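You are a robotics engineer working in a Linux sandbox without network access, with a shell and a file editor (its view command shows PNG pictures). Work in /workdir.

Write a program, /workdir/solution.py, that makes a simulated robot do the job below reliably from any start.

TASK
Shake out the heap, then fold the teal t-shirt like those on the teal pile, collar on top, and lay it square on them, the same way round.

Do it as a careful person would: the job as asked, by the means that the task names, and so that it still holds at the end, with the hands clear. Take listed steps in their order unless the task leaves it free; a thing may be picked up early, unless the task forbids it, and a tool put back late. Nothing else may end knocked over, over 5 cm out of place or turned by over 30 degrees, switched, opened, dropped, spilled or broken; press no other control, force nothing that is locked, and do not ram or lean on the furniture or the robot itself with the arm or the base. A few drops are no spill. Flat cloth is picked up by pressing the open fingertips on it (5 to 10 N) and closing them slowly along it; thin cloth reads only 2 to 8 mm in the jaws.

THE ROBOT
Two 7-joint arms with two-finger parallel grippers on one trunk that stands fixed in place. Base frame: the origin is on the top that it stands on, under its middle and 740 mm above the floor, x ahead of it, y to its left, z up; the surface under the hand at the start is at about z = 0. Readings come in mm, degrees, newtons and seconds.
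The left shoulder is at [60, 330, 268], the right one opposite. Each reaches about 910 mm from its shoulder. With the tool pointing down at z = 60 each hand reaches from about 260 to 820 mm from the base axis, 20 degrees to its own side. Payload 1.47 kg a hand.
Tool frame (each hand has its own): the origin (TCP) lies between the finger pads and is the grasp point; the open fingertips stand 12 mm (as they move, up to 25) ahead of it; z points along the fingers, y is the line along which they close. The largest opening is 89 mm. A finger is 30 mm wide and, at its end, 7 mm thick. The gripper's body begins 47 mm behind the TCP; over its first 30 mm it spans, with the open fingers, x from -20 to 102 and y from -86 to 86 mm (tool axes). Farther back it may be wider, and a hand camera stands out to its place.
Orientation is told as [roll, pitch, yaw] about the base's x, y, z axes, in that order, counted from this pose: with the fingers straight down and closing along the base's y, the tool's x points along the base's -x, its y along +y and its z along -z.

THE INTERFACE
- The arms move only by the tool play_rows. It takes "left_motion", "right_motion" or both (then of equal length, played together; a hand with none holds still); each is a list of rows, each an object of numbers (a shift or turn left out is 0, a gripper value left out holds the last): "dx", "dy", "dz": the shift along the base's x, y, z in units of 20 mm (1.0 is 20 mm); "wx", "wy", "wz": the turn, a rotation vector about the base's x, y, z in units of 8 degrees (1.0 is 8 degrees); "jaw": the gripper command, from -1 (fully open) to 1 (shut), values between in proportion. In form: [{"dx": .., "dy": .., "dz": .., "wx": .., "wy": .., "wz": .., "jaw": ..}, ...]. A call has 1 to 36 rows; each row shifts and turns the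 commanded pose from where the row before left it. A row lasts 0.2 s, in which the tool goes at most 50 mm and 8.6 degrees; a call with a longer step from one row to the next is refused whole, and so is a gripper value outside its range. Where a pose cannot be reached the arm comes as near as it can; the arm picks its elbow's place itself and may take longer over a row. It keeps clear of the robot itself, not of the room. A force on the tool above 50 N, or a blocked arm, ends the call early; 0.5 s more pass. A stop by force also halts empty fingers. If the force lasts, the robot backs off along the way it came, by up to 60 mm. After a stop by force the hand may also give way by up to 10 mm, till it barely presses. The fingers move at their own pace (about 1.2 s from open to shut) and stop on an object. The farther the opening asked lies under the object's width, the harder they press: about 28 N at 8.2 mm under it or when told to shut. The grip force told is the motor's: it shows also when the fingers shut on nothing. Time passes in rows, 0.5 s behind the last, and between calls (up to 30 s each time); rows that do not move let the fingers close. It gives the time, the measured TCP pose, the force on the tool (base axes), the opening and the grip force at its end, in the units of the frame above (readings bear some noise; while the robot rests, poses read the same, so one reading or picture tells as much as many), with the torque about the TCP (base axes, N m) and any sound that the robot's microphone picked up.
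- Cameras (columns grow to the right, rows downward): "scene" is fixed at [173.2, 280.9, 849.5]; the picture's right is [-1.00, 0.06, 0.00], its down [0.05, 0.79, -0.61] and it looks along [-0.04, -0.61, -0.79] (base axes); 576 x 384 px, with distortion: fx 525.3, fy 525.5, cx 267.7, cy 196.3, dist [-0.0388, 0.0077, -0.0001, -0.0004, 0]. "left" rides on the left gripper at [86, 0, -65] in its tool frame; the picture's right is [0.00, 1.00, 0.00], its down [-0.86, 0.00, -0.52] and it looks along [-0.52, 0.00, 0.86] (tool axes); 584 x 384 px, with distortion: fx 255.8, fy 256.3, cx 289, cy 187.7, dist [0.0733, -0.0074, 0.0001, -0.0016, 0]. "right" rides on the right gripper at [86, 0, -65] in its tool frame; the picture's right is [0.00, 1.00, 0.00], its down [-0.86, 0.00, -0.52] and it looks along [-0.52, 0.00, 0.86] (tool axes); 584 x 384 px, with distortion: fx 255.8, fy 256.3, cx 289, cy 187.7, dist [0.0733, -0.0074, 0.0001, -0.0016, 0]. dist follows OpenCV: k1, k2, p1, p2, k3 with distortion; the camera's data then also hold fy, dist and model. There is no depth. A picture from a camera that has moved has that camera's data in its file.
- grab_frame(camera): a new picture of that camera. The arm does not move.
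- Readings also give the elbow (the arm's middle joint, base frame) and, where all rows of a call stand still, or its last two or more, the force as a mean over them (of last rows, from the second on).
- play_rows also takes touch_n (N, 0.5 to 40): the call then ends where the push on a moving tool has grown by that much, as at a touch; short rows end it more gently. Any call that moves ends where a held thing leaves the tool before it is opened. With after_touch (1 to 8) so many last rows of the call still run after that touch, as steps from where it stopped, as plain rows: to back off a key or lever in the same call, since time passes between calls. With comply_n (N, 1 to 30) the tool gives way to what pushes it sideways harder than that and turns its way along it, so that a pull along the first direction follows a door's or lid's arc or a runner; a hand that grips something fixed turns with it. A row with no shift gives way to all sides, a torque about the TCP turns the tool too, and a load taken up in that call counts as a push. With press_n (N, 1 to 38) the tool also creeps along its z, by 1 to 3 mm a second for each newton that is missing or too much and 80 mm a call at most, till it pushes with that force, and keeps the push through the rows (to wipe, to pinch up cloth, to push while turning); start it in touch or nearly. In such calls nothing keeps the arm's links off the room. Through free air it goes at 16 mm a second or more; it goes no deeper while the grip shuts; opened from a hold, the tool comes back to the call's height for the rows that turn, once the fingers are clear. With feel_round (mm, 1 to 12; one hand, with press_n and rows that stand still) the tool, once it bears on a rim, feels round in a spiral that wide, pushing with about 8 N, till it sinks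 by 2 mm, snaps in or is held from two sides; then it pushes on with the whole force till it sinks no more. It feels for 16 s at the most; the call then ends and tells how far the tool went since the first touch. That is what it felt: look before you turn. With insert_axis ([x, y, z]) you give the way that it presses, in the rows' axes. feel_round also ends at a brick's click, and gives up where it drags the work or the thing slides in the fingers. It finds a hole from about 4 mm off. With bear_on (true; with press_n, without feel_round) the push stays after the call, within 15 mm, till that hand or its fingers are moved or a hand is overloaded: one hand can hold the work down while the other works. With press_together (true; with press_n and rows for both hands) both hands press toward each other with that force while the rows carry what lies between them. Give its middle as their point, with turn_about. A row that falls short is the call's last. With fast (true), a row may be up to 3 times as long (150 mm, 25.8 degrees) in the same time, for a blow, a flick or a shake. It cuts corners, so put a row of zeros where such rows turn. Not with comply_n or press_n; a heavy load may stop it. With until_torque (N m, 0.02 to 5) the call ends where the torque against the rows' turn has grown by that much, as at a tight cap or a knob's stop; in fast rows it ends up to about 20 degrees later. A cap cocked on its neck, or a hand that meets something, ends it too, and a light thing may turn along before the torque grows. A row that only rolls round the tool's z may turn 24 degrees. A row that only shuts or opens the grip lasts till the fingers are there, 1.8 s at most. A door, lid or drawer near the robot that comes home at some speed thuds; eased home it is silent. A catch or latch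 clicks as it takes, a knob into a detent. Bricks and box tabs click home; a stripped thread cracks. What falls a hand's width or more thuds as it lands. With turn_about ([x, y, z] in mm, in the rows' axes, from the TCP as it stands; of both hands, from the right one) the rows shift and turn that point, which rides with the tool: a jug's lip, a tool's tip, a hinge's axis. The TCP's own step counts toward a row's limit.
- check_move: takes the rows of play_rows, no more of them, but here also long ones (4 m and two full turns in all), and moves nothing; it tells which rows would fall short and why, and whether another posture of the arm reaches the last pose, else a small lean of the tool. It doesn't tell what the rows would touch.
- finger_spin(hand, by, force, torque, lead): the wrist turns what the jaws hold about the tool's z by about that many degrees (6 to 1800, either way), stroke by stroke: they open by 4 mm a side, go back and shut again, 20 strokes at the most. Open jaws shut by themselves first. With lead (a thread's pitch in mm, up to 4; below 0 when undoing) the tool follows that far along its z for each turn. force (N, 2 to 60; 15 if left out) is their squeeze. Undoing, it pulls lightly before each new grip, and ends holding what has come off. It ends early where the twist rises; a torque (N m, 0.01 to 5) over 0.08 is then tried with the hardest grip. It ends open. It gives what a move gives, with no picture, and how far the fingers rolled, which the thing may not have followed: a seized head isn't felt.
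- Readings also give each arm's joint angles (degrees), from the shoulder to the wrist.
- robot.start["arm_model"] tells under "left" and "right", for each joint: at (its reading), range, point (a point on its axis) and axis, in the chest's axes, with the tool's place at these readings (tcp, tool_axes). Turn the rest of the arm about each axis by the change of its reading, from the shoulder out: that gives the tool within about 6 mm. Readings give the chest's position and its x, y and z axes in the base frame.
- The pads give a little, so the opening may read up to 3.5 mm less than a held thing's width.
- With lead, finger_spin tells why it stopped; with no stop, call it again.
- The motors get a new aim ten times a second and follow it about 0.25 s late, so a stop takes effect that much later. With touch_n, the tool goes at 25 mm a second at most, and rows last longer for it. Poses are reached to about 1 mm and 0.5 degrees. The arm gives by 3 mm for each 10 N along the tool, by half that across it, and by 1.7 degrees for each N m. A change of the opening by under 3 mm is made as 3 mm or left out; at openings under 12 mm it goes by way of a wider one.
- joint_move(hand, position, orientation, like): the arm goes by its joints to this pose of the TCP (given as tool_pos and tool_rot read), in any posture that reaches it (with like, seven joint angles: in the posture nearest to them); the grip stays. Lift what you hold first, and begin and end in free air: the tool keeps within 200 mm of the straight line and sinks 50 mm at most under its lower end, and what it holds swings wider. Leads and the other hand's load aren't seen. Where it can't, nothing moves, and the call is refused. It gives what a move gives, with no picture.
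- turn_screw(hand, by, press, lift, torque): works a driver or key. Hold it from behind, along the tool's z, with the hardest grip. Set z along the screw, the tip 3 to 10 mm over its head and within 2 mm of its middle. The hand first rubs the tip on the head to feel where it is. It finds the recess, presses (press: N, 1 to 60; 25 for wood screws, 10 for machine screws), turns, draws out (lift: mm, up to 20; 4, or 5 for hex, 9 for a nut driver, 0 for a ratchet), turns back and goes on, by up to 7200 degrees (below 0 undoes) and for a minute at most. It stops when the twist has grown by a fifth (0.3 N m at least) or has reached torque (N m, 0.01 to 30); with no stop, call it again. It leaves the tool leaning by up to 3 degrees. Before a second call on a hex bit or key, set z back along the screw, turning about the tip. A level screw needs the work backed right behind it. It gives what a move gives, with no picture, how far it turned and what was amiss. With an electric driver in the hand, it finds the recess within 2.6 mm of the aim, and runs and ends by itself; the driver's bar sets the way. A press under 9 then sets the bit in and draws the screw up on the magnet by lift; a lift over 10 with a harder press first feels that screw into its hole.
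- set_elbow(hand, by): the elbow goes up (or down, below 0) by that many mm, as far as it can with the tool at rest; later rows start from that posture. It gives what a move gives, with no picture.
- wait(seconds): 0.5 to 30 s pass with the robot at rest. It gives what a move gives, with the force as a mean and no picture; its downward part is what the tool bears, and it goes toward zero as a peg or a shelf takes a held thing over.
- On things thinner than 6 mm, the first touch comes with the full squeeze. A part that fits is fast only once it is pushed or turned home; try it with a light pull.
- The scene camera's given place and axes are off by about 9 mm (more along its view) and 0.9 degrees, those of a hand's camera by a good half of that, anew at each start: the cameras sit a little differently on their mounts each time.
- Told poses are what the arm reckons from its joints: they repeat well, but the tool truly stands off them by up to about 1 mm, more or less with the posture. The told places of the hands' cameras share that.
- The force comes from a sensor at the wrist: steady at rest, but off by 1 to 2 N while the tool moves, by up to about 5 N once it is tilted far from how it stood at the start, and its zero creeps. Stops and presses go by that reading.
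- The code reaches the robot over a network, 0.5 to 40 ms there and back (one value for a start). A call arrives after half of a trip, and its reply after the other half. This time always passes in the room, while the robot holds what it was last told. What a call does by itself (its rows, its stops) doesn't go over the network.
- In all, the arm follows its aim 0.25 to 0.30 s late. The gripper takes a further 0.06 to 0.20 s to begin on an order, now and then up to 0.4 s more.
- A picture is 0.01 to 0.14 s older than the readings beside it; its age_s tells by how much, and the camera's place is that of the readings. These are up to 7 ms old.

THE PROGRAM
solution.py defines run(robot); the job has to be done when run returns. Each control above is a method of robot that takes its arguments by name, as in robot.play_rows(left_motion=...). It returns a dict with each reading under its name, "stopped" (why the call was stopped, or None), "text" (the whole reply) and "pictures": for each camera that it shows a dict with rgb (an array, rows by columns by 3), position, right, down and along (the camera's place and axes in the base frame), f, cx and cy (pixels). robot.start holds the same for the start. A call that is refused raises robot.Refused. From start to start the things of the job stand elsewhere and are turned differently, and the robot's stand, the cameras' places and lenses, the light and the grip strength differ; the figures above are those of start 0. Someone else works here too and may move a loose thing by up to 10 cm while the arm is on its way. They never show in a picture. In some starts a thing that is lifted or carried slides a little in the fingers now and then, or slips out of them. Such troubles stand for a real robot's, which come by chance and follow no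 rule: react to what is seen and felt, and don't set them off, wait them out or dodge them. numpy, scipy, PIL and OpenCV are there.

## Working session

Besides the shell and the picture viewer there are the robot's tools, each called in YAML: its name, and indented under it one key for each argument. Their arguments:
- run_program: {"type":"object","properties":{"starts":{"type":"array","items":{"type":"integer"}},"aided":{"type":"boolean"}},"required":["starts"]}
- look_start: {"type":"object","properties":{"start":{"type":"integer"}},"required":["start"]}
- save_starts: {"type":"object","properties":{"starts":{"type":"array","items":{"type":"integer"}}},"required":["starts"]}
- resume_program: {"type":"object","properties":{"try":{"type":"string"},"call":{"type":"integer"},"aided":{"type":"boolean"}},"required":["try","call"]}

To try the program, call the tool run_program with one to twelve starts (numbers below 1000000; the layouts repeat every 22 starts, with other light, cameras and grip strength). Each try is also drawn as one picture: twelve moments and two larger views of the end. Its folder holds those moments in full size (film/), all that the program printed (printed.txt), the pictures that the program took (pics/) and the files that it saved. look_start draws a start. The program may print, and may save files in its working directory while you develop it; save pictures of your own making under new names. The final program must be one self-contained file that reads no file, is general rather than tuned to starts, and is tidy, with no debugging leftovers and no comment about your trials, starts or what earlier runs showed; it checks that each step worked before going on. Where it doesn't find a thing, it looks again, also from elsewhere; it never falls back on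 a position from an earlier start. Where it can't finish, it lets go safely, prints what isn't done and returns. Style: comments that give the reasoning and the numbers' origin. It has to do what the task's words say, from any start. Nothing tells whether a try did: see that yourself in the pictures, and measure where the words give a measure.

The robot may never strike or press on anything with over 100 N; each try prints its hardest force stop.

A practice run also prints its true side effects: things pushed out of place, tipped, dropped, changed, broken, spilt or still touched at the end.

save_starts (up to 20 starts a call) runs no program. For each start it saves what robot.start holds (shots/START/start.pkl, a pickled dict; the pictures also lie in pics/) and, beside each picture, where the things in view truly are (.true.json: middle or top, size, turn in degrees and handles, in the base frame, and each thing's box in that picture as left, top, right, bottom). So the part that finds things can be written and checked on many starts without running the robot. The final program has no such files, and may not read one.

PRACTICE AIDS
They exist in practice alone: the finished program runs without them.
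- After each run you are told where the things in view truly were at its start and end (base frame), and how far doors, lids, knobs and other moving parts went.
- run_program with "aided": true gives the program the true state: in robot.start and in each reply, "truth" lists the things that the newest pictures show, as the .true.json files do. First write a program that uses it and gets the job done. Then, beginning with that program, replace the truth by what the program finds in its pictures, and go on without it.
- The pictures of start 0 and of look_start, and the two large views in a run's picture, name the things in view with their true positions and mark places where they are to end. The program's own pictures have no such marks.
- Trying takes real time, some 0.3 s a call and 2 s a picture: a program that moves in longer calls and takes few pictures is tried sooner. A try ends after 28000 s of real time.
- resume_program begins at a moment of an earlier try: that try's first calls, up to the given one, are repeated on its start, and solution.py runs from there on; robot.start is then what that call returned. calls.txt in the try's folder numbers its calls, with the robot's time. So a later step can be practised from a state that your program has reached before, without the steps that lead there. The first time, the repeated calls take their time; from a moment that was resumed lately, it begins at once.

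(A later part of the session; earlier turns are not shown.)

```bash
cd /workdir; cat dev/c_shape.py
```

```text
from b_view import *

# The flat shirt in its own axes: u across from the middle, v down from the neck's two points.
NECK, SHOULDER, CUFF_TOP, CUFF_LOW, ARMPIT, HEM = np.array([[57, 0], [150, 46], [264, 113], [214, 211], [173, 198], [173, 468.0]])
LENGTH = HEM[1]
MIDDLE = np.array([0.0, 215.0])


def both_sides(half):
    half = np.array(half)
    return np.vstack([[0, 14], half, half[::-1] * [-1, 1]])


def along(polygon, step=8.0):
    """Evenly spaced points on a polygon's edge."""
    ring = np.vstack([polygon, polygon[:1]])
    run = np.r_[0, np.cumsum(norm(np.diff(ring, axis=0)))]
    marks = np.arange(0, run[-1], step)
    return np.c_[np.interp(marks, run, ring[:, 0]), np.interp(marks, run, ring[:, 1])]


SHIRT = both_sides([NECK, SHOULDER, CUFF_TOP, CUFF_LOW, ARMPIT, HEM])
BODY = both_sides([NECK, SHOULDER, ARMPIT, HEM])
EDGE = along(SHIRT, 6)


Spot = collections.namedtuple("Spot", "xy outward down sure")


class Sight:
    """What a picture from above shows of the shirt."""

    def __init__(self, mask, known, print_):
        self.mask, self.known, self.print_, self.printed = mask, known, print_, len(print_) * CELL ** 2
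        self.area = mask.sum() * CELL ** 2
        self.field = inside_by(mask)
        self.sure = inside_by(known)

    def drawn_in(self, xy, depth):
        """The nearest place that lies so deep within the outline."""
        deep = places(self.field >= depth)
        return xy if read(self.field, xy)[0] >= depth or not len(deep) else deep[norm(deep - xy).argmin()]

    def peak(self, guess, direction):
        """The point near a guess where the outline peaks in a direction, or None."""
        ring = outline(self.mask)
        near = ring[norm(ring - guess) < 45]
        if not len(near):
            return None
        tip = near[(near @ direction).argmax()]
        flanks = ring[np.abs(norm(ring - tip) - 26) < 4]
        return tip if ((tip - flanks) @ direction).min() > 3 and read(self.sure, tip)[0] > 10 else None

    def corners(self):
        """The outline's corners: tip, outward direction and sharpness (0 at a straight edge, 1 at a right angle)."""
        ring, cloth = outline(self.mask), places(self.mask)
        filled = 0
        for radius in (11, 22):
            round_ = cv2.getStructuringElement(cv2.MORPH_ELLIPSE, (2 * radius + 1,) * 2).astype(np.float32)
            filled = filled + read(cv2.filter2D(self.mask.astype(np.float32), -1, round_ / round_.sum()), ring) / 2
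        sharp = 4 * (0.53 - filled)
        peaks = (sharp == ndi.maximum_filter1d(sharp, 25, mode="wrap")) & (sharp > 0.2) & (read(self.sure, ring) > 10)
        return [(tip, unit(tip - cloth[norm(cloth - tip) < 40].mean(0)), s) for tip, s in zip(ring[peaks], sharp[peaks])]


class Lie:
    """How the shirt lies: flat but for one straight fold."""

    def __init__(self, turn, offset, x, y, facing):
        self.numbers = np.array([turn, offset, x, y, facing], float)
        self.turn, self.offset, self.origin, self.frame = rotation(turn), offset, np.array([x, y]), rotation(facing)
        self.match = 0.0

    def beyond(self, uv):
        """Shirt points in the fold's axes: how far from it (below 0 on the flap), how far along it."""
        return (np.atleast_2d(uv) - MIDDLE) @ self.turn.T + [self.offset, 0]

    def place(self, uv):
        q = self.beyond(uv)
        return np.c_[np.abs(q[:, 0]), q[:, 1]] @ self.frame.T + self.origin

    def direction(self, uv, step):
        """On the table, the direction of a step from a shirt point."""
        return unit(self.place(uv + unit(step))[0] - self.place(uv)[0])

    def covered(self, uv):
        """How deep each point lies within the part on the fold's other side."""
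        twins = (self.beyond(uv) * [-1, 1] - [self.offset, 0]) @ self.turn + MIDDLE
        return np.array([cv2.pointPolygonTest(SHIRT.astype(np.float32), (u, v), True) for u, v in twins.tolist()])

    def crease(self):
        """The fold's two ends as shirt points, the left one first."""
        q = self.beyond(EDGE)
        on = np.abs(q[:, 0]) < max(q[:, 0].min(), 0) + 14
        return EDGE[on][[q[on, 1].argmax(), q[on, 1].argmin()]]

    def mask(self):
        q = self.beyond(SHIRT)
        far = (MAP_X - self.origin[0]) * self.frame[0, 0] + (MAP_Y - self.origin[1]) * self.frame[1, 0] > 0
        return far & (drawn(cells(q @ self.frame.T + self.origin)) | drawn(cells(q * [-1, 1] @ self.frame.T + self.origin)))

    def refined(self, sight):
        lie = self
        for scale in (12, 5):
            bare = EDGE[(lie.covered(EDGE) < 0) & (read(sight.sure, lie.place(EDGE)) > 6)]
            crease = np.c_[np.zeros(30), np.linspace(*lie.beyond(lie.crease())[:, 1], 30)]
            crease = crease[read(sight.sure, crease @ lie.frame.T + lie.origin) > 6]
            start = lie.numbers

            def miss(numbers):
                trial = Lie(*numbers)
                points = np.vstack([trial.place(bare), crease @ trial.frame.T + trial.origin])
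                return np.r_[read(sight.field, points), [0.2, 0.1, 0.1, 0.1, 1.0] * (numbers - start)]

            lie = Lie(*least_squares(miss, start, loss="cauchy", f_scale=scale, x_scale=[1, 4, 4, 4, 1], max_nfev=30).x)
        model = lie.mask()
        lie.match = (model & sight.mask & sight.known).sum() / max(1, ((model | sight.mask) & sight.known).sum())
        return lie

    def spot(self, sight, uv):
        """Where a shirt point lies and whether the outline near it bears that out; None if it doesn't lie free."""
        centre, near = self.place(uv)[0], EDGE[norm(EDGE - uv) < 110]
        points = self.place(near)
        points = points[(self.covered(near) < 0) & (read(sight.sure, points) > 4)] - centre
        if self.covered(uv)[0] > -22 or read(sight.sure, centre)[0] < 15 or len(points) < 0.3 * len(near):
            return None

        def miss(move):
            return read(sight.field, points @ rotation(move[2]).T + centre + move[:2])

        move = np.zeros(3)
        for scale in (10, 3):
            move = least_squares(lambda m: np.r_[miss(m), [0.1, 0.1, 0.25] * m], move, loss="cauchy", f_scale=scale).x
        agree = np.sum(np.abs(miss(move)) < 6) / max(len(points), 0.6 * len(near))
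        sure = agree > 0.65 and norm(move[:2]) < 50 and abs(move[2]) < 25
        xy = sight.drawn_in(centre + sure * move[:2], 17)
        note("spot", np.array(uv), xy, move, agree)
        across, down = (rotation(sure * move[2]) @ self.direction(uv, step) for step in ([np.sign(uv[0]), 0], [0, 1]))
        return Spot(xy, across, down, sure) if norm(xy - centre) < 70 else None


def fold_through(left, right):
    """The turn and offset of the lie whose fold runs through the shirt points that the two hands held."""
    turn = 90 - heading(left - right)
    offset = ((MIDDLE - left) @ rotation(turn).T)[0]
    return (turn, offset) if offset >= 0 else (-turn, -offset)


class Matcher:
    STEP, DEEP, WIDE = 8.0, 68, 84

    def __init__(self):
        lies, excess, due = [], [], []
        for turn in range(0, 360, 5):
            for offset in range(0, 290, 10):
                lie = Lie(turn, offset, 0, 0, 0)
                ends = lie.beyond(lie.crease())
                if np.ptp(ends[:, 1]) > 180 and ends[:, 0].min() < 14:
                    mid = ends[:, 1].mean()
                    whole, body = (self.raster(lie.beyond(p) - [0, mid]) for p in (SHIRT, BODY))
                    lies.append((turn, offset, mid, np.ptp(ends[:, 1])))
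                    due.append(0.5 * (whole + body))
                    excess.append(1 - whole - due[-1])
        self.lies, self.excess, self.due = np.array(lies), np.array(excess, np.float32), np.array(due, np.float32)

    def raster(self, q):
        fine = drawn(q / (self.STEP / 2) + [2 * self.DEEP - 0.5, self.WIDE - 0.5], (4 * self.DEEP, 2 * self.WIDE))
        fine = fine[2 * self.DEEP:] | fine[:2 * self.DEEP][::-1]
        return fine.reshape(self.DEEP, 2, self.WIDE, 2).mean((1, 3), dtype=np.float32).ravel()

    def fit(self, sight, left, right, expected=None):
        """The lie that best explains a sight, with its fold near the line between these two points."""
        origin, facing = (left + right) / 2, heading(left - right) - 90
        b, a = np.meshgrid(np.arange(-7, self.DEEP + 7) + 0.5, np.arange(-8, self.WIDE + 8) - self.WIDE / 2 + 0.5, indexing="ij")
        grid = self.STEP * np.c_[b.ravel(), a.ravel()] @ rotation(facing).T + origin
        seen, known = (read(ndi.uniform_filter(m.astype(np.float32), 4), grid).reshape(b.shape).astype(np.float32)
                       for m in (sight.mask & sight.known, sight.known))
        shifts = np.array(list(itertools.product(range(15), range(17))))
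        seen_at, known_at = (np.array([m[i:i + self.DEEP, j:j + self.WIDE].ravel() for i, j in shifts]) for m in (seen, known))
        shifts = self.STEP * (shifts - [7, 8])
        cost = self.excess @ seen_at.T + self.due @ known_at.T + (seen.sum() - seen_at.sum(1))
        cost += (norm(shifts) / 10) ** 2 + ((self.lies[:, 3:] - norm(left - right) - 45) / 15) ** 2
        if expected:
            cost += (wrap(self.lies[:, :1] - expected[0]) / 2) ** 2 + ((self.lies[:, 1:2] - expected[1]) / 6) ** 2
        found = []
        for _ in range(1 if expected else 3):
            k, s = np.unravel_index(cost.argmin(), cost.shape)
            turn, offset, mid, _ = self.lies[k]
            found.append(Lie(turn, offset, *(origin + rotation(facing) @ (shifts[s] - [0, mid])), facing).refined(sight))
            cost[np.abs(wrap(self.lies[:, 0] - turn)) <= 20] = np.inf
        return max(found, key=lambda lie: lie.match)


class Block:
    """A folded shirt's rectangle: its middle, the heading toward its collar, and its length and width."""

    def __init__(self, middle, toward_collar, size):
        self.middle, self.heading, self.size = np.array(middle, float), toward_collar, np.array(size, float)
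        self.frame = rotation(toward_collar)

    def point(self, ahead, aside):
        return self.middle + self.frame @ [ahead, aside]

    def local(self, xy):
        return (xy - self.middle) @ self.frame

    def outside(self, xy):
        """How far points lie outside the rectangle, below 0 within it."""
        return (np.abs(self.local(xy)) - self.size / 2).max(-1)

    def corners(self, margin=0.0):
        return np.array([[1, 1], [1, -1], [-1, -1], [-1, 1]]) * (self.size / 2 + margin) @ self.frame.T + self.middle

    def mask(self, margin):
        return drawn(cells(self.corners(margin)))

    def moved(self, shift, turn=0.0):
        return Block(self.middle + shift, self.heading + turn, self.size)

    def __repr__(self):
        return f"<{np.round(self.middle)} {self.heading:.1f} {np.round(self.size)}>"


class Folded(Block):
    """The rectangle that a picture shows, how well the cloth fills it, and where the print lies on it."""

    def __init__(self, mask, print_, about):
        cloth, ring = places(mask), outline(mask)
        angles = about + np.arange(-45, 45, 0.5)
        boxes = [np.percentile(cloth[::5] @ rotation(a), [1.5, 98.5], axis=0) for a in angles]
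        best = np.argmin([(high - low).prod() for low, high in boxes])
        low, high = np.percentile(cloth @ rotation(angles[best]), [1.5, 98.5], axis=0)
        super().__init__(rotation(angles[best]) @ (low + high) / 2, angles[best], (high - low) / 0.97)
        self.filled = len(cloth) * CELL ** 2 / self.size.prod()
        self.sticks_out = self.outside(ring).max()
        self.gear = self.local(print_.mean(0)) if len(print_) > 400 else None

    def __repr__(self):
        return Block.__repr__(self) + f" fill {self.filled:.2f} out {self.sticks_out:.0f} gear {self.gear}"


def stacked(mask, shirt, pile):
    """Where the folded shirt and the pile under it lie, from the outline that they share.

    The shirt's guess is good to a few mm and degrees, the pile's much less so.
    """
    ring = outline(mask)[::6]

    def blocks(n):
        return shirt.moved(n[:2], n[2]), pile.moved(n[3:5], n[5])

    def miss(n):
        shared = np.min([block.outside(ring) for block in blocks(n)], axis=0)
        return np.r_[np.sign(shared) * np.sqrt(np.log1p((shared / 5) ** 2)), n / [2, 2, 2.5, 12, 12, 5]]

    beside = 2 * (places(mask).mean(0) - shirt.middle) + shirt.middle - pile.middle
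    fits = [least_squares(miss, [0, 0, 0, *shift, turn]) for shift in ([0, 0], beside) for turn in (-12, 0, 12)]
    return blocks(min(fits, key=lambda fit: fit.cost).x)


class Tow:
    """The way of a folded shirt that is drawn by one point of its edge, like a trailer."""
    AXLE = 45.0

    def __init__(self, shirt, goal, hitch, leads=None):
        self.hitch, self.half = hitch, shirt.size / 2
        last = shirt.heading + wrap(goal.heading - shirt.heading)
        start, end = shirt.middle - self.AXLE * way(shirt.heading + hitch), goal.middle - self.AXLE * way(last + hitch)
        t = np.linspace(0, 1, 41)[:, None]
        if leads:
            out, home = (lead * norm(end - start) * way(a + hitch) for lead, a in zip(leads, (shirt.heading, last)))
            axle = (1 - t) ** 3 * start + 3 * t * (1 - t) * ((1 - t) * (start + out) + t * (end - home)) + t ** 3 * end
            turn = np.unwrap(heading(np.gradient(axle, axis=0, edge_order=2).T), period=360)
            self.headings = shirt.heading + turn - turn[0]
        else:
            axle, self.headings = start + t * (end - start), np.linspace(shirt.heading, last, len(t))
        ahead = way(self.headings + hitch).T
        self.middles = axle + self.AXLE * ahead
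        self.grips = self.middles + ahead / np.abs(way(hitch) / (self.half - 20)).max()
        self.run = np.r_[0, np.cumsum(norm(np.diff(self.grips, axis=0)))]
        forward = (end - start) @ ahead[len(t) // 2]
        self.skid = 0 if leads else np.sqrt(max(0, norm(end - start) ** 2 - max(forward, 0) ** 2))

    def cost(self, column, far, wall):
        cos, sin = way(self.headings)
        x, y = (column - self.middles).T
        off_column = norm(np.maximum(np.abs(np.c_[x * cos + y * sin, y * cos - x * sin]) - self.half, 0))
        deep, wide = np.abs(np.c_[cos, sin]) @ self.half, np.abs(np.c_[sin, cos]) @ self.half
        rubs = np.array([2 * (62 - off_column), self.middles[:, 0] + deep - far, wall - self.middles[:, 1] + wide,
                         3 * (wall + 40 - self.grips[:, 1])]).max(1).clip(0)
        turns = np.abs(np.diff(self.headings))
        on_pile = np.clip(1.4 - norm(self.middles - self.middles[-1])[1:] / 200, 0.1, 1)
        steer = np.degrees(np.arctan2(140 * np.radians(turns), norm(np.diff(self.middles, axis=0)))).max()
        askew = abs((self.hitch + 45) % 90 - 45)
        return rubs.sum() + turns @ on_pile + max(0, steer - 30) + 0.02 * askew ** 2 + 10 * self.skid
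```

```bash
cd /workdir; cat dev/d_cell.py; cat dev/dbg.py; cat dev/mock.py; cat dev/t_mock2.py; cat dev/after.sh
```

```text
from c_shape import *

PILE_SIZE, PILE_GEAR, PILE_TOP = np.array([222.0, 197.0]), np.array([-45.0, 19.0]), 41.0


def looking_down(p, yaw):
    """The hand's camera looks 31 degrees off the fingers, so this lean sets it straight down."""
    return Pose(p, yaw, -31 * way(yaw))


def ready(hand):
    return Pose([300, 270 * SIDE[hand], 290], 90 * SIDE[hand])


def aside(hand):
    return Pose([330, 400 * SIDE[hand], 400], 90 * SIDE[hand], (0, -20 * SIDE[hand]))


def overhead(hand):
    return looking_down([280, 170 * SIDE[hand], 530], 90 * SIDE[hand])


def approach(pose):
    return [pose.back(130), pose]


def gears(plan):
    """The middles of the yellow gears that show on teal cloth."""
    return [places(gear).mean(0) for gear in patches(yellow(plan) & shirts(plan), 1500)]


class Grip:
    """Where to pinch, along which heading the jaws shut, by how many degrees that may be off, from what opening,
    and how high the cloth's bed lies."""

    def __init__(self, xy, across, play, opening=56.0, level=0.0):
        self.xy, self.across, self.play, self.opening, self.level = np.array(xy, float), across, play, opening, level


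class Cell:
    """The work place, and the looks and grips that all steps use."""

    def __init__(self, robot):
        self.robot, self.arms = robot, Arms(robot)
        self.mount = {h: np.zeros(6) for h in HANDS}
        self.far, self.pile = None, None
        self.held = []

    def picture(self, hand):
        reply = self.robot.grab_frame(camera=hand)
        note("look", reply["pictures"][hand], reply.get("truth"), self.mount[hand])
        return reply["pictures"][hand]

    def look(self, hand):
        return View(self.picture(hand), self.mount[hand])

    def survey(self):
        arms, points = self.arms, []
        arms.swing("right", ready("right").but(by=[0, -100, 100]))
        for hand in HANDS:
            s, pictures = SIDE[hand], [self.robot.start["pictures"][hand]]
            arms.swing(hand, looking_down([380, 160 * s, 420], 30 * s))
            pictures.append(self.picture(hand))
            for pose in (Pose([330, 20 * s, 380], 90 * s, (20, -31 * s)), overhead(hand), looking_down([380, 100 * s, 420], 150 * s)):
                arms.go({hand: pose})
                pictures.append(self.picture(hand))
            self.mount[hand], shared = mount_error(pictures)
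            points.append(shared)
            arms.go({hand: ready(hand).but(by=[0, 60 * s, 60])})
        x, _, z = np.vstack(points).T
        feet = (x - 0.57 * z)[(z > 15) & (z < 270) & (x > 380)]
        self.far = np.median(feet)
        note("survey", self.mount["left"], self.mount["right"], self.far, len(feet))

    def pile_view(self, shift=(0, 0)):
        above = np.array([260.0, -520.0]) if self.pile is None else np.clip(self.pile.middle, [200, -540], [320, -440])
        goal = looking_down(at(above + shift + [0, 40], 380), -270)
        on_the_way = [looking_down([330, -400, 390], -190)] if self.arms.pose["right"].yaw > -170 else []
        self.arms.go({"right": on_the_way + [goal]})
        return self.look("right")

    def find_pile(self):
        for shift in ((0, 0), (70, 80), (0, 120)):
            plan = self.pile_view(shift).plan(PILE_TOP - 3)
            cloth = shirts(plan)
            field = inside_by(cloth)
            guesses = [Block(gear - rotation(angle) @ PILE_GEAR, angle, PILE_SIZE)
                       for gear in gears(plan) if gear[1] < -200 for angle in range(-180, 180, 3)]
            scores = [np.mean(np.exp(-(read(field, along(guess.corners())) / 14) ** 2)) for guess in guesses]
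            if scores and max(scores) > 0.4:
                guess = guesses[np.argmax(scores)]
                mask = patches(cloth & guess.mask(22), 0)[0]
                self.pile = Folded(mask, places(yellow(plan) & mask), guess.heading)
                note("pile", self.pile, max(scores))
                return
        raise Trouble("the pile isn't seen")

    def sight(self, hand, level, unsure=None):
        """The shirt as a hand sees it from where it is."""
        view = self.look(hand)
        plan = view.plan(level)
        known = (MAP_X < self.far + 12) & ~self.pile.mask(14) & (plan.sum(2) > 0)
        shown = known.copy()
        other = self.arms.pose[OTHER[hand]]
        for centre, radius in zip(other.points(BALLS[:, :3]), BALLS[:, 3]):
            if centre[2] < view.at[2] - 100:
                scale = view.at[2] / (view.at[2] - centre[2])
                known &= ~disc(view.at + scale * (centre - view.at), 1.25 * scale * radius)
        found = patches(shirts(plan * shown[..., None]), 6000)
        if not found:
            return None
        print_ = places(yellow(plan) & ndi.binary_erosion(found[0], iterations=3))
        return Sight(found[0], known if unsure is None else known & ~unsure, print_)

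    def roomy(self, pose, opening):
        """Whether the gripper's body clears the table and the leaflets."""
        wide = 44 + opening / 2
        x, _, z = pose.points([[-20, wide, -47], [-20, -wide, -47], [20, wide, -47], [20, -wide, -47], [102, 30, -47],
                               [102, -30, -47], [15, opening / 2 + 8, 22], [-15, opening / 2 + 8, 22],
                               [15, -opening / 2 - 8, 22], [-15, -opening / 2 - 8, 22]]).T
        return z[:6].min() > 14 and (x - 0.57 * np.maximum(z, 0)).max() < self.far - 5

    def pinch_poses(self, hand, grip, yaw_wanted):
        """The tool poses for a grip with their costs, the most natural first."""
        foot, found = self.arms.foot[hand], []
        reach = norm(grip.xy - foot)
        for half, off, tilt in itertools.product(range(-4, 5), np.unique(grip.play * np.linspace(-1, 1, 5)),
                                                 (0, 12, -12, 22, -22, 32, -32)):
            yaw, lean = grip.across - 90 + 180 * half + off, np.radians(abs(tilt))
            pose = Pose(at(grip.xy, 10 + 21 * np.cos(lean) + 15 * np.sin(lean)), yaw, tilt * way(yaw))
            if abs(self.arms.wound(hand, pose)) > 158:
                continue
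            wrist = norm(pose.back(269).p[:2] - foot)
            if 185 < wrist < 720 and wrist > min(reach - 30, 330) and self.roomy(pose, grip.opening):
                cost = abs(yaw - yaw_wanted) / 70 + abs(off) / 20 + abs(tilt) / 14 + max(0, 225 - wrist) / 15
                found.append((cost, pose.but(by=grip.level * UP)))
        return sorted(found, key=lambda option: option[0])

    def plan_pinch(self, grips, yaws, then):
        """Poses for the grips from which the paths that then(poses) gives can be gone, or None."""
        options = [self.pinch_poses(h, g, yaws[h])[:24] for h, g in grips.items()]
        patience = 100
        for choice in sorted(itertools.product(*options), key=lambda c: sum(cost for cost, _ in c)):
            poses = dict(self.arms.pose, **{h: pose for h, (_, pose) in zip(grips, choice)})
            if hands_apart(*poses.values()) < 15:
                continue
            after = then(poses)
            verdict = self.arms.can({h: (approach(poses[h]) if h in grips else [poses[h]] * 2) + after[h] for h in after})
            if verdict:
                return {h: poses[h] for h in grips}
            patience -= 1 if verdict is None else 12
            if patience <= 0:
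                break
        note("no plan", [(h, g.xy, round(g.across), len(o)) for (h, g), o in zip(grips.items(), options)])
        return None

    def pinch(self, poses, grips):
        note("pinch", poses)
        self.arms.go({h: approach(p) for h, p in poses.items()}, {h: grips[h].opening for h in poses})
        self.arms.play({h: [{}, {}, {"jaw": 1}, {}] for h in poses}, press_n=5)
        self.held += list(poses)
        self.check_grips()

    def check_grips(self):
        empty = [h for h in self.held if self.arms.gap(h) < 1.2]
        if empty:
            raise Trouble(f"the {empty[0]} hand holds no cloth")

    def let_go(self, hands, opening=48.0):
        self.arms.fingers({h: max(opening, self.arms.gap(h)) for h in hands})
        self.held = [h for h in self.held if h not in hands]

    def withdraw(self, goals):
        """Takes empty hands up and out of the work to these poses."""
        arms = self.arms
        goals = {h: goal for h, goal in goals.items() if norm(arms.pose[h].p - goal.p) > 5}
        if not goals:
            return
        for out in (90, 35):
            paths = {h: [arms.pose[h].back(out if arms.pose[h].p[2] < 200 else 0),
                         arms.pose[h].toward(goal, 0.5).but(z=max(220, arms.pose[h].p[2])), goal] for h, goal in goals.items()}
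            if arms.can(paths) and arms.move(paths):
                break
        else:
            for h in sorted(goals, key=lambda h: norm(arms.pose[h].p[:2] - arms.foot[h])):
                outward = at(unit(arms.pose[h].p[:2] - arms.foot[h]), 0)
                for step in (120 * UP, 90 * outward + 90 * UP, 90 * outward + 30 * UP, 40 * UP):
                    if arms.pose[h].p[2] < 130 and arms.can({h: arms.pose[h].but(by=step)}):
                        arms.move({h: arms.pose[h].but(by=step)})
                if not arms.swing(h, ready(h)):
                    raise Trouble(f"the {h} arm can't get clear")
            arms.go(goals)
        for hand in goals:
            arms.untwist(hand)
import time, pickle, os, sys, numpy as np
import a_base
np.set_printoptions(suppress=True,precision=1,linewidth=170,legacy='1.25')
T0=time.time(); N=[0]; TRUTH=[None]; LOG=[None]; JOB=[None]
def note(tag,*a):
    if LOG[0] is None: LOG[0]=open('log.txt','w',buffering=1)
    f=LOG[0]
    if tag in('play','swing'):
        l=a[0].reply
        print(f"[{time.time()-T0:.0f}|{l['clock']}|c{a[0].robot._n-1}] {tag}",*a[1:],file=f)
        for h in('left','right'): print('    ',h[0],a[0].measured(h),'F',l[h+'_contact_force'],'gap',l[h+'_finger_gap'],l[h+'_grip_force'],[round(x) for x in l[h+'_joint angles']],file=f)
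        ex=[x for x in l['text'].split('\n') if not x.startswith(('left_','right_','chest','clock','left joints','right joints','stops so far'))]
        if ex and ex[0] and not 'changed by as much' in ex[0]: print('  !! ',ex,file=f)
    elif tag=='job': JOB[0]=a[0]
    elif tag=='scene':
        r=a[0].grab_frame(camera='scene'); note('look',r['pictures']['scene'],r.get('truth'),np.zeros(6))
    elif tag=='look':
        N[0]+=1; TRUTH[0]=a[1]
        pickle.dump((a[0],a[1],a[2]),open(f'v{N[0]:03d}.pkl','wb'))
        t=[t for t in a[1] or [] if t['name']=='teal t-shirt']
        j=JOB[0]
        print('look',N[0],f'c{j.robot._n-1}' if j else '',*( [np.array(t[0]['own_corners']).astype(int).tolist(),'neck',t[0]['neck'],t[0]['lies_open']] if t else []),file=f)
        if j: pickle.dump({k:v for k,v in j.__dict__.items() if k not in('robot','arms','matcher')}|{'pose':j.arms.pose},open(f's{N[0]:03d}.pkl','wb'))
    elif tag=='lie':
        s,l=a
        if s is None: return
        pickle.dump((np.packbits(s.mask),np.packbits(s.known),s.printed,None if l is None else (l.numbers,l.match)),open(f'l{N[0]:03d}.pkl','wb'))
        print('# lie','area',int(s.mask.sum()*4/1000),'print',s.printed,*([l.numbers,round(l.match,3),l.crease().astype(int).tolist()] if l else []),file=f)
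    else: print('#',tag,*[round(float(x),2) if isinstance(x,float) else x for x in a],file=f)
def start_no(): return int(os.getcwd().split('start')[-1].split('_')[0])
a_base.HOOK[0]=note
def restore(robot,run,look):
    """The job as it stood at that look of that run."""
    import e_job
    st=pickle.load(open(f'/workdir/shots/{int(run.split("start")[1])%22}/start.pkl','rb'))
    robot.start={**st,**robot.wait(seconds=0.5)}
    job=e_job.Job(robot); d=pickle.load(open(f'/workdir/runs/{run}/s{look:03d}.pkl','rb'))
    job.arms.pose=d.pop('pose'); job.__dict__.update(d); note('job',job); N[0]=look-1
    return job
"""A stand-in robot that only follows rows and replays saved pictures: catches crashes before a real try."""
import sys,pickle,os,numpy as np
sys.path.insert(0,'/workdir/dev')
from a_base import *
class Mock:
    class Refused(Exception): pass
    def __init__(s,start,pics):
        s.start=pickle.load(open(f'/workdir/shots/{start}/start.pkl','rb')); s.r={k:v for k,v in s.start.items() if k not in('pictures','arm_model')}; s.r['stopped']=None; s.r['text']=''; s._n=0; s.pics=list(pics)
        s.R={h:Rotation.from_euler('xyz',s.r[h+'_tool_rot'],degrees=True) for h in HANDS}
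    def play_rows(s,**k):
        s._n+=1; r=dict(s.r); r['stopped']=None
        ls=[len(k[h+'_motion']) for h in HANDS if h+'_motion' in k]; assert len(set(ls))==1 and 1<=ls[0]<=36,ls
        for h in HANDS:
            rows=k.get(h+'_motion',[])
            if 'touch_n' in k: rows=rows[:4]; r['stopped']='changed by as much'
            for w in rows:
                d=20*np.array([w.get(x,0) for x in('dx','dy','dz')]); t=8*np.array([w.get(x,0) for x in('wx','wy','wz')]); m=3 if k.get('fast') else 1
                assert norm(d)<=50*m and norm(t)<=8.6*m,(d,t)
                r[h+'_tool_pos']=list(r[h+'_tool_pos']+d); s.R[h]=Rotation.from_rotvec(t,degrees=True)*s.R[h]
                if 'jaw' in w: r[h+'_finger_gap']=max(4.5,(1-w['jaw'])/2*OPEN)
            r[h+'_tool_rot']=list(s.R[h].as_euler('xyz',degrees=True))
        r['clock']=round(r['clock']+.2*ls[0]+.55,1); s.r=r; return r
    def joint_move(s,hand,position,orientation,like):
        s._n+=1; s.r=dict(s.r); s.r[hand+'_tool_pos']=position; s.r[hand+'_tool_rot']=orientation; s.R[hand]=Rotation.from_euler('xyz',orientation,degrees=True); return s.r
    def check_move(s,**k): s._n+=1; return {'text':'every row is in reach'}
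    def grab_frame(s,camera):
        s._n+=1; p=pickle.load(open(s.pics.pop(0) if len(s.pics)>1 else s.pics[0],'rb')); return {'pictures':{camera:p[0]},'truth':p[1]}
    def wait(s,seconds): s._n+=1; return s.r
import sys,os,traceback
os.chdir('/tmp/m'); sys.path.insert(0,'/workdir/dev'); sys.path.insert(0,'/workdir')
import dbg,mock,solution
r='/workdir/runs/'
R=mock.Mock(int(sys.argv[1]),[r+a+'.pkl' for a in sys.argv[2:]]); solution.run(R); print(R.r['clock'])
cd /workdir; date; d=$(ls -d runs/* | tail -1); grep '^#\|^look' $d/log.txt | cut -c1-160; grep -A2 "press_n" $d/log.txt | grep -o 'gap.\{5\}' | tr '\n' ' '; echo; python dev/show.py $(basename $d) $1 $2
```

```bash
cd /workdir; sed -n 1,300p dev/e_job.py
```

```text
from d_cell import *

HANG_Z = 535.0
GEAR = np.array([0.0, 162.0])
HALF_V = 240.0
STRIP, PACKET = np.array([463.0, 184.0]), np.array([232.0, 205.0])
HEM_HOLD, SHOULDER_HOLD = np.array([150.0, LENGTH - 20]), np.array([125.0, 52.0])
FOLD_HOLDS = np.array([[105, 40], [91, LENGTH - 20]])
ROUNDS = 12
LENIENT = 1.7

Laid = collections.namedtuple("Laid", "ends pleats expected span")


def corner_grip(corner):
    tip, outward, _ = corner
    return Grip(tip - 15 * outward, heading(outward) + 90, 40, 50)


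class Job(Cell):
    def __init__(self, robot):
        super().__init__(robot)
        self.matcher = Matcher()
        self.towel_home = None
        self.laid = self.sides_folded = None
        self.face_up = False
        self.guesses = 0
        self.rounds = 0

    # ---- the towel
    def find_towel(self, near):
        """The towel's middle, looked for from above that place first."""
        for y in (near[1], 0, 350):
            self.withdraw({"left": looking_down([280, np.clip(y, 170, 400), 530], 90), "right": ready("right")})
            found = patches(orange(self.look("left").plan(25.0)) & (MAP_X < self.far + 15) & (MAP_X > 60), 5000)
            if found:
                return places(found[0]).mean(0)
        raise Trouble("the towel isn't seen")

    def move_towel(self, source, goal):
        """Carries the towel without turning it; says whether the fingers had got hold of it."""
        arms, grasp = self.arms, Pose(at(source, 36), 90)
        arms.go({"left": [grasp.but(z=200), grasp.but(z=90), grasp]}, {"left": OPEN})
        arms.fingers({"left": 0})
        caught = arms.gap("left") > 1.2
        if caught:
            ends = [grasp.but(p=at(p - [30, 0], 130)) for p in (source, goal)]
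            if not arms.move({"left": ends + [grasp.but(p=at(goal, 70)), grasp.but(p=at(goal, 42))]}):
                note("towel move ended early")
        arms.fingers({"left": OPEN})
        return caught

    def clear_towel(self):
        parking, place, carried = np.array([self.far - 130, 460]), (0, 0), False
        for _ in range(5):
            place = self.find_towel(place)
            note("towel", place)
            if place[1] > 400:
                return
            if not carried:
                self.towel_home = place
            carried |= self.move_towel(place, parking)
            place = parking
        raise Trouble("the towel is still in the way")

    def return_towel(self):
        place = (0, 460)
        for _ in range(5):
            place = self.find_towel(place)
            note("towel", place, self.towel_home)
            if norm(place - self.towel_home) < 28:
                return
            self.move_towel(place, self.towel_home)
            place = self.towel_home
        raise Trouble("the towel isn't back in its place")

    # ---- hanging and laying
    def shake(self):
        self.arms.play({h: [{"dz": -4}, {"dz": 4}] * 3 + [{}] for h in self.held}, fast=True)
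        self.check_grips()

    def trail_path(self, hand, pose):
        s, x = SIDE[hand], min(300, self.far - 170)
        return [pose.back(60), Pose([x, 0.5 * pose.p[1], 330], 90 * s, (0, -10 * s)), Pose([x, -60 * s, 660], 90 * s, (0, -50 * s))]

    def trail(self):
        """Shakes the shirt by one hand and draws it out along the table."""
        arms, (hand,) = self.arms, self.held
        s, x = SIDE[hand], min(300, self.far - 170)
        note("trail", hand)
        self.laid, self.face_up, self.guesses = None, False, 0
        self.withdraw({OTHER[hand]: aside(OTHER[hand])})
        arms.go({hand: self.trail_path(hand, arms.pose[hand])})
        self.shake()
        arms.go({hand: [Pose([x, -200 * s, 600], 90 * s, (0, -50 * s)), Pose([x, 60 * s, 440], 90 * s, (0, -35 * s)),
                        Pose([x, 310 * s, 150], 90 * s, (0, -15 * s))]})
        self.check_grips()

    def centre_y(self):
        return float(np.clip(self.pile.corners()[:, 1].max() + 250, 0, 25))

    def span(self):
        return norm(self.arms.pose["left"].p - self.arms.pose["right"].p)

    def hang_paths(self, poses):
        a, b = (poses[h].p[:2] for h in HANDS)
        span = max(norm(a - b), 245)
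        paths = {h: [poses[h].back(70)] for h in HANDS}
        for s, z in ((0.25, 210), (0.65, 360), (1, HANG_Z)):
            middle = (1 - s) * (a + b) / 2 + s * np.array([self.far - 45, self.centre_y()])
            half = ((1 - s) * norm(a - b) + s * span) / 2 * way(90 + (1 - s) * wrap(heading(a - b) - 90))
            for h in HANDS:
                paths[h].append(poses[h].toward(Pose(poses[h].p, 90 * SIDE[h]), s).but(p=at(middle + SIDE[h] * half, z)))
        return paths

    def hang(self):
        """Lifts the shirt by both hands, draws it taut and shakes it."""
        arms = self.arms
        arms.go(self.hang_paths(arms.pose))
        self.check_grips()
        apart = (610 - self.span()) / 2
        slack = arms.move({h: arms.pose[h].but(by=[0, SIDE[h] * apart, 0]) for h in HANDS}, step=5, touch_n=1.5)
        self.check_grips()
        if slack:
            raise Trouble("the shirt doesn't come taut")
        arms.go({h: arms.pose[h].but(by=[0, -SIDE[h] * 7, 0]) for h in HANDS})
        self.shake()

    def abreast(self, x, z, lean_x=0.0, widest=400.0):
        """Both hands on a line across the table, as far apart as they are, each leaning clear of its own column."""
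        poses = {}
        for h in HANDS:
            xy = np.array([x, np.clip(self.centre_y() + SIDE[h] * self.span() / 2, -widest, widest)])
            lean = np.clip((250 - norm(xy - self.arms.foot[h])) / 4.5, 0, np.clip((self.span() - 250) / 4.5, 0, 25))
            poses[h] = Pose(at(xy, z), 90 * SIDE[h], (lean_x, SIDE[h] * lean))
        return poses

    def lay(self, points=None):
        """Lays the hanging shirt down toward the robot; points are the shirt points that the hands should hold."""
        arms, span, start = self.arms, self.span(), self.far - 5
        expected, depth = None, 450 if span < 330 else 350
        if points and abs(span - norm(points["left"] - points["right"])) < 45:
            expected = fold_through(points["left"], points["right"])
            whole, body = (Lie(*expected, 0, 0, 0).beyond(part)[:, 0].max() for part in (SHIRT, BODY))
            depth = np.clip(start - 95, min(body + 30, whole), whole)
        for nearest in (90, 105, 130, 170, 220):
            end = max(nearest, start - depth - 5)
            pleats = max(0, depth + 5 - (start - end))
            marks = [self.abreast(start, depth + 25), self.abreast(end + 120, pleats + 160, widest=245),
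                     self.abreast(end, pleats + 48, widest=200), self.abreast(end, 42, widest=200)]
            paths = {h: [mark[h] for mark in marks] for h in HANDS}
            if arms.can({h: p + [p[-1].back(35)] for h, p in paths.items()}):
                break
        else:
            raise Trouble("no room to lay the shirt down")
        note("lay", span, float(depth), float(end), float(pleats), expected is not None)
        arms.go(paths, step=36)
        self.check_grips()
        ends = [np.array([end - pleats - 12, self.centre_y() + SIDE[h] * span / 2]) for h in HANDS]
        self.laid = Laid(ends, MAP_X < end + 35 if pleats > 30 else None, expected, span)
        self.face_up = not self.face_up

    def lay_lengthwise(self, points):
        """Lays the shirt down by one side. If the hands' distance belies the points, the hem's hand keeps its hold."""
        self.lay(points)
        self.let_go(HANDS if self.laid.expected else [min(HANDS, key=lambda h: points[h][1])])

    def look_down(self, level=5.0):
        hand = OTHER[self.held[0]] if self.held else "left"
        self.withdraw({hand: overhead(hand)} if self.held else {"left": overhead("left"), "right": ready("right")})
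        return self.sight(hand, level, self.laid and self.laid.pleats)

    def put_down(self):
        """Lowers whatever the hands hold and lets go of it."""
        arms = self.arms
        low = {h: arms.pose[h].but(z=70) for h in self.held if arms.pose[h].p[2] > 140 and arms.gap(h) > 1.2}
        for pose in low.values():
            pose.p[0] = np.clip(pose.p[0], 240, self.far - 130)
            pose.p[1] = np.clip(pose.p[1], -200, 260)
            pose.lean *= 0
        if low and arms.can(low):
            arms.move(low)
        self.laid = None
        self.let_go(HANDS)
        self.withdraw({h: ready(h) for h in HANDS})

    # ---- opening out
    def take_pair(self, grips):
        """Pinches with the free hand or with both, so that both hold the shirt; gives the hand of each grip, or None."""
        orders = [[OTHER[self.held[0]]]] if len(grips) == 1 else [HANDS, HANDS[::-1]]
        for hands in orders:
            order = dict(zip(hands, grips))
            xy = {h: order[h].xy if h in order else self.arms.pose[h].p[:2] for h in HANDS}
            turn = wrap(heading(xy["left"] - xy["right"]) - 90)
            if abs(turn) > 105 or norm(xy["left"] - xy["right"]) < 215:
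                continue
            if len(order) == 2 and self.held:
                keeper = self.held[0]
                self.let_go([keeper])
                self.withdraw({keeper: ready(keeper)})
            poses = self.plan_pinch(order, {h: 90 * SIDE[h] + turn for h in order}, self.hang_paths)
            if poses:
                self.pinch(poses, order)
                return hands
        return None

    def judge_face(self, sight, lie):
        """The print tells which face is up; where pleats or the flap may hide it, the count of turns has to."""
        place = lie.place(GEAR)[0]
        if lie.beyond(GEAR)[0, 0] > 0 and np.sum(norm(sight.print_ - place) < 65) * CELL ** 2 > 1600:
            self.face_up = True
        elif sight.printed < 200 and lie.covered(GEAR)[0] < 10 and read(sight.sure, place)[0] > 35:
            self.face_up = False

    def fold_grips(self, sight, lie, side):
        """The grips on the line where a side is to be folded under, or None unless the outline bears both out."""
        top, hem = (lie.spot(sight, uv) for uv in FOLD_HOLDS * [side, 1])
        if not (top and hem and hem.sure):
            return None
        from_neck = (FOLD_HOLDS[0] - NECK) @ [top.outward, top.down]
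        neck = sight.peak(top.xy - from_neck, -top.down)
        if neck is None and not top.sure:
            return None
        xy = top.xy if neck is None else neck + from_neck
        if abs(norm(xy - hem.xy) - norm(FOLD_HOLDS[1] - FOLD_HOLDS[0])) > 35:
            return None
        return [Grip(p, heading(xy - hem.xy) + 90, 0) for p in (xy, hem.xy)]

    def take_side(self, sight, lie):
        """Takes the shirt by the hem and the shoulder of one side, to fold the sides under or to lay it more open."""
        far_side = max((1, -1), key=lambda s: lie.beyond([s * 100, 240])[0, 0])
        lengthwise = lie.direction(np.array([far_side * 150, 240]), [far_side, 0])[0] > 0.75
        grips = lengthwise and self.fold_grips(sight, lie, far_side)
        hands = grips and self.take_pair(grips)
        if hands:
            note("hold", "fold" if self.face_up else "flip")
            self.hang()
            (self.fold_sides if self.face_up else self.lay_lengthwise)(dict(zip(hands, FOLD_HOLDS)))
            return True
        kept = lie.crease()[HANDS.index(self.held[0])] if self.held else None
        for side in (far_side, -far_side):
            by_hem = kept is not None and norm(kept - HEM_HOLD * [side, 1]) < 90
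            if not by_hem and not (lengthwise and side == far_side):
                continue
            points = [SHOULDER_HOLD] if by_hem else [SHOULDER_HOLD, HEM_HOLD]
            spots = [lie.spot(sight, uv * [side, 1]) for uv in points]
            if all(spot and (spot.sure or self.laid.expected) for spot in spots):
                hands = self.take_pair([Grip(spot.xy, heading(spot.outward), 40) for spot in spots])
                if hands:
                    note("hold", "side", points, kept)
                    self.hang()
                    self.lay_lengthwise({hands[0]: SHOULDER_HOLD, OTHER[hands[0]]: HEM_HOLD})
                    return True
        return False

    def take_hem(self, sight, lie):
        """Takes a shirt that was laid down by its sleeves by both hem corners; the hand at the surer one keeps it."""
        spots = [lie.spot(sight, HEM_HOLD * [side, 1]) for side in (1, -1)]
        if not (all(spots) and any(spot.sure and spot.down[0] > 0.8 for spot in spots)):
            return False
        hands = self.take_pair([Grip(spot.xy, heading(spot.down), 40) for spot in spots])
        if hands:
            note("hold", "hem")
            self.hang()
            self.lay()
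            sure = {h: spot.sure for h, spot in zip(hands, spots)}
            self.let_go([min(HANDS, key=lambda h: 2 * sure[h] - self.arms.gap(h))])
        return bool(hands)

    def take_shoulder(self, sight):
        """With the shirt laid down by its hem and one corner still held, takes the shoulder of that side."""
        (keeper,), cloth = self.held, places(sight.mask)
        yoke = cloth[cloth[:, 0] > cloth[:, 0].max() - 120]
        y = (yoke[:, 1].mean() + self.arms.pose[keeper].p[1]) / 2 + 30 * SIDE[keeper]
        column = cloth[np.abs(cloth[:, 1] - y) < 6, 0]
        if not len(column) or not self.take_pair([Grip(sight.drawn_in(np.array([column.max() - 25, y]), 17), 90, 40)]):
            return False
        note("hold", "shoulder")
        self.face_up = sight.printed > 800
        self.hang()
        self.lay_lengthwise({keeper: HEM_HOLD, OTHER[keeper]: SHOULDER_HOLD})
        return True

    def take_strip(self, sight, points):
        """Takes a strip that isn't neat by its far fold and lays it open again."""
        strip = Folded(sight.mask, sight.print_, 90)
        corners = [strip.point(*(strip.size / 2 - [32, 20]) * [SIDE[h], -1]) for h in HANDS]
        if abs(strip.size[0] - STRIP[0]) > 60 or not self.take_pair([Grip(sight.drawn_in(xy, 17), 0, 20) for xy in corners]):
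            return False
        note("hold", "strip")
        self.face_up = sight.printed > 800
        self.hang()
        self.lay_lengthwise({h: uv - [15, 0] for h, uv in points.items()})
        return True

    def take_corners(self, sight):
        """Takes the shirt by corners of its outline, whichever part of it they may be."""
        arms, corners, was_laid = self.arms, sight.corners(), self.laid is not None
        middle = places(sight.mask).mean(0)
```

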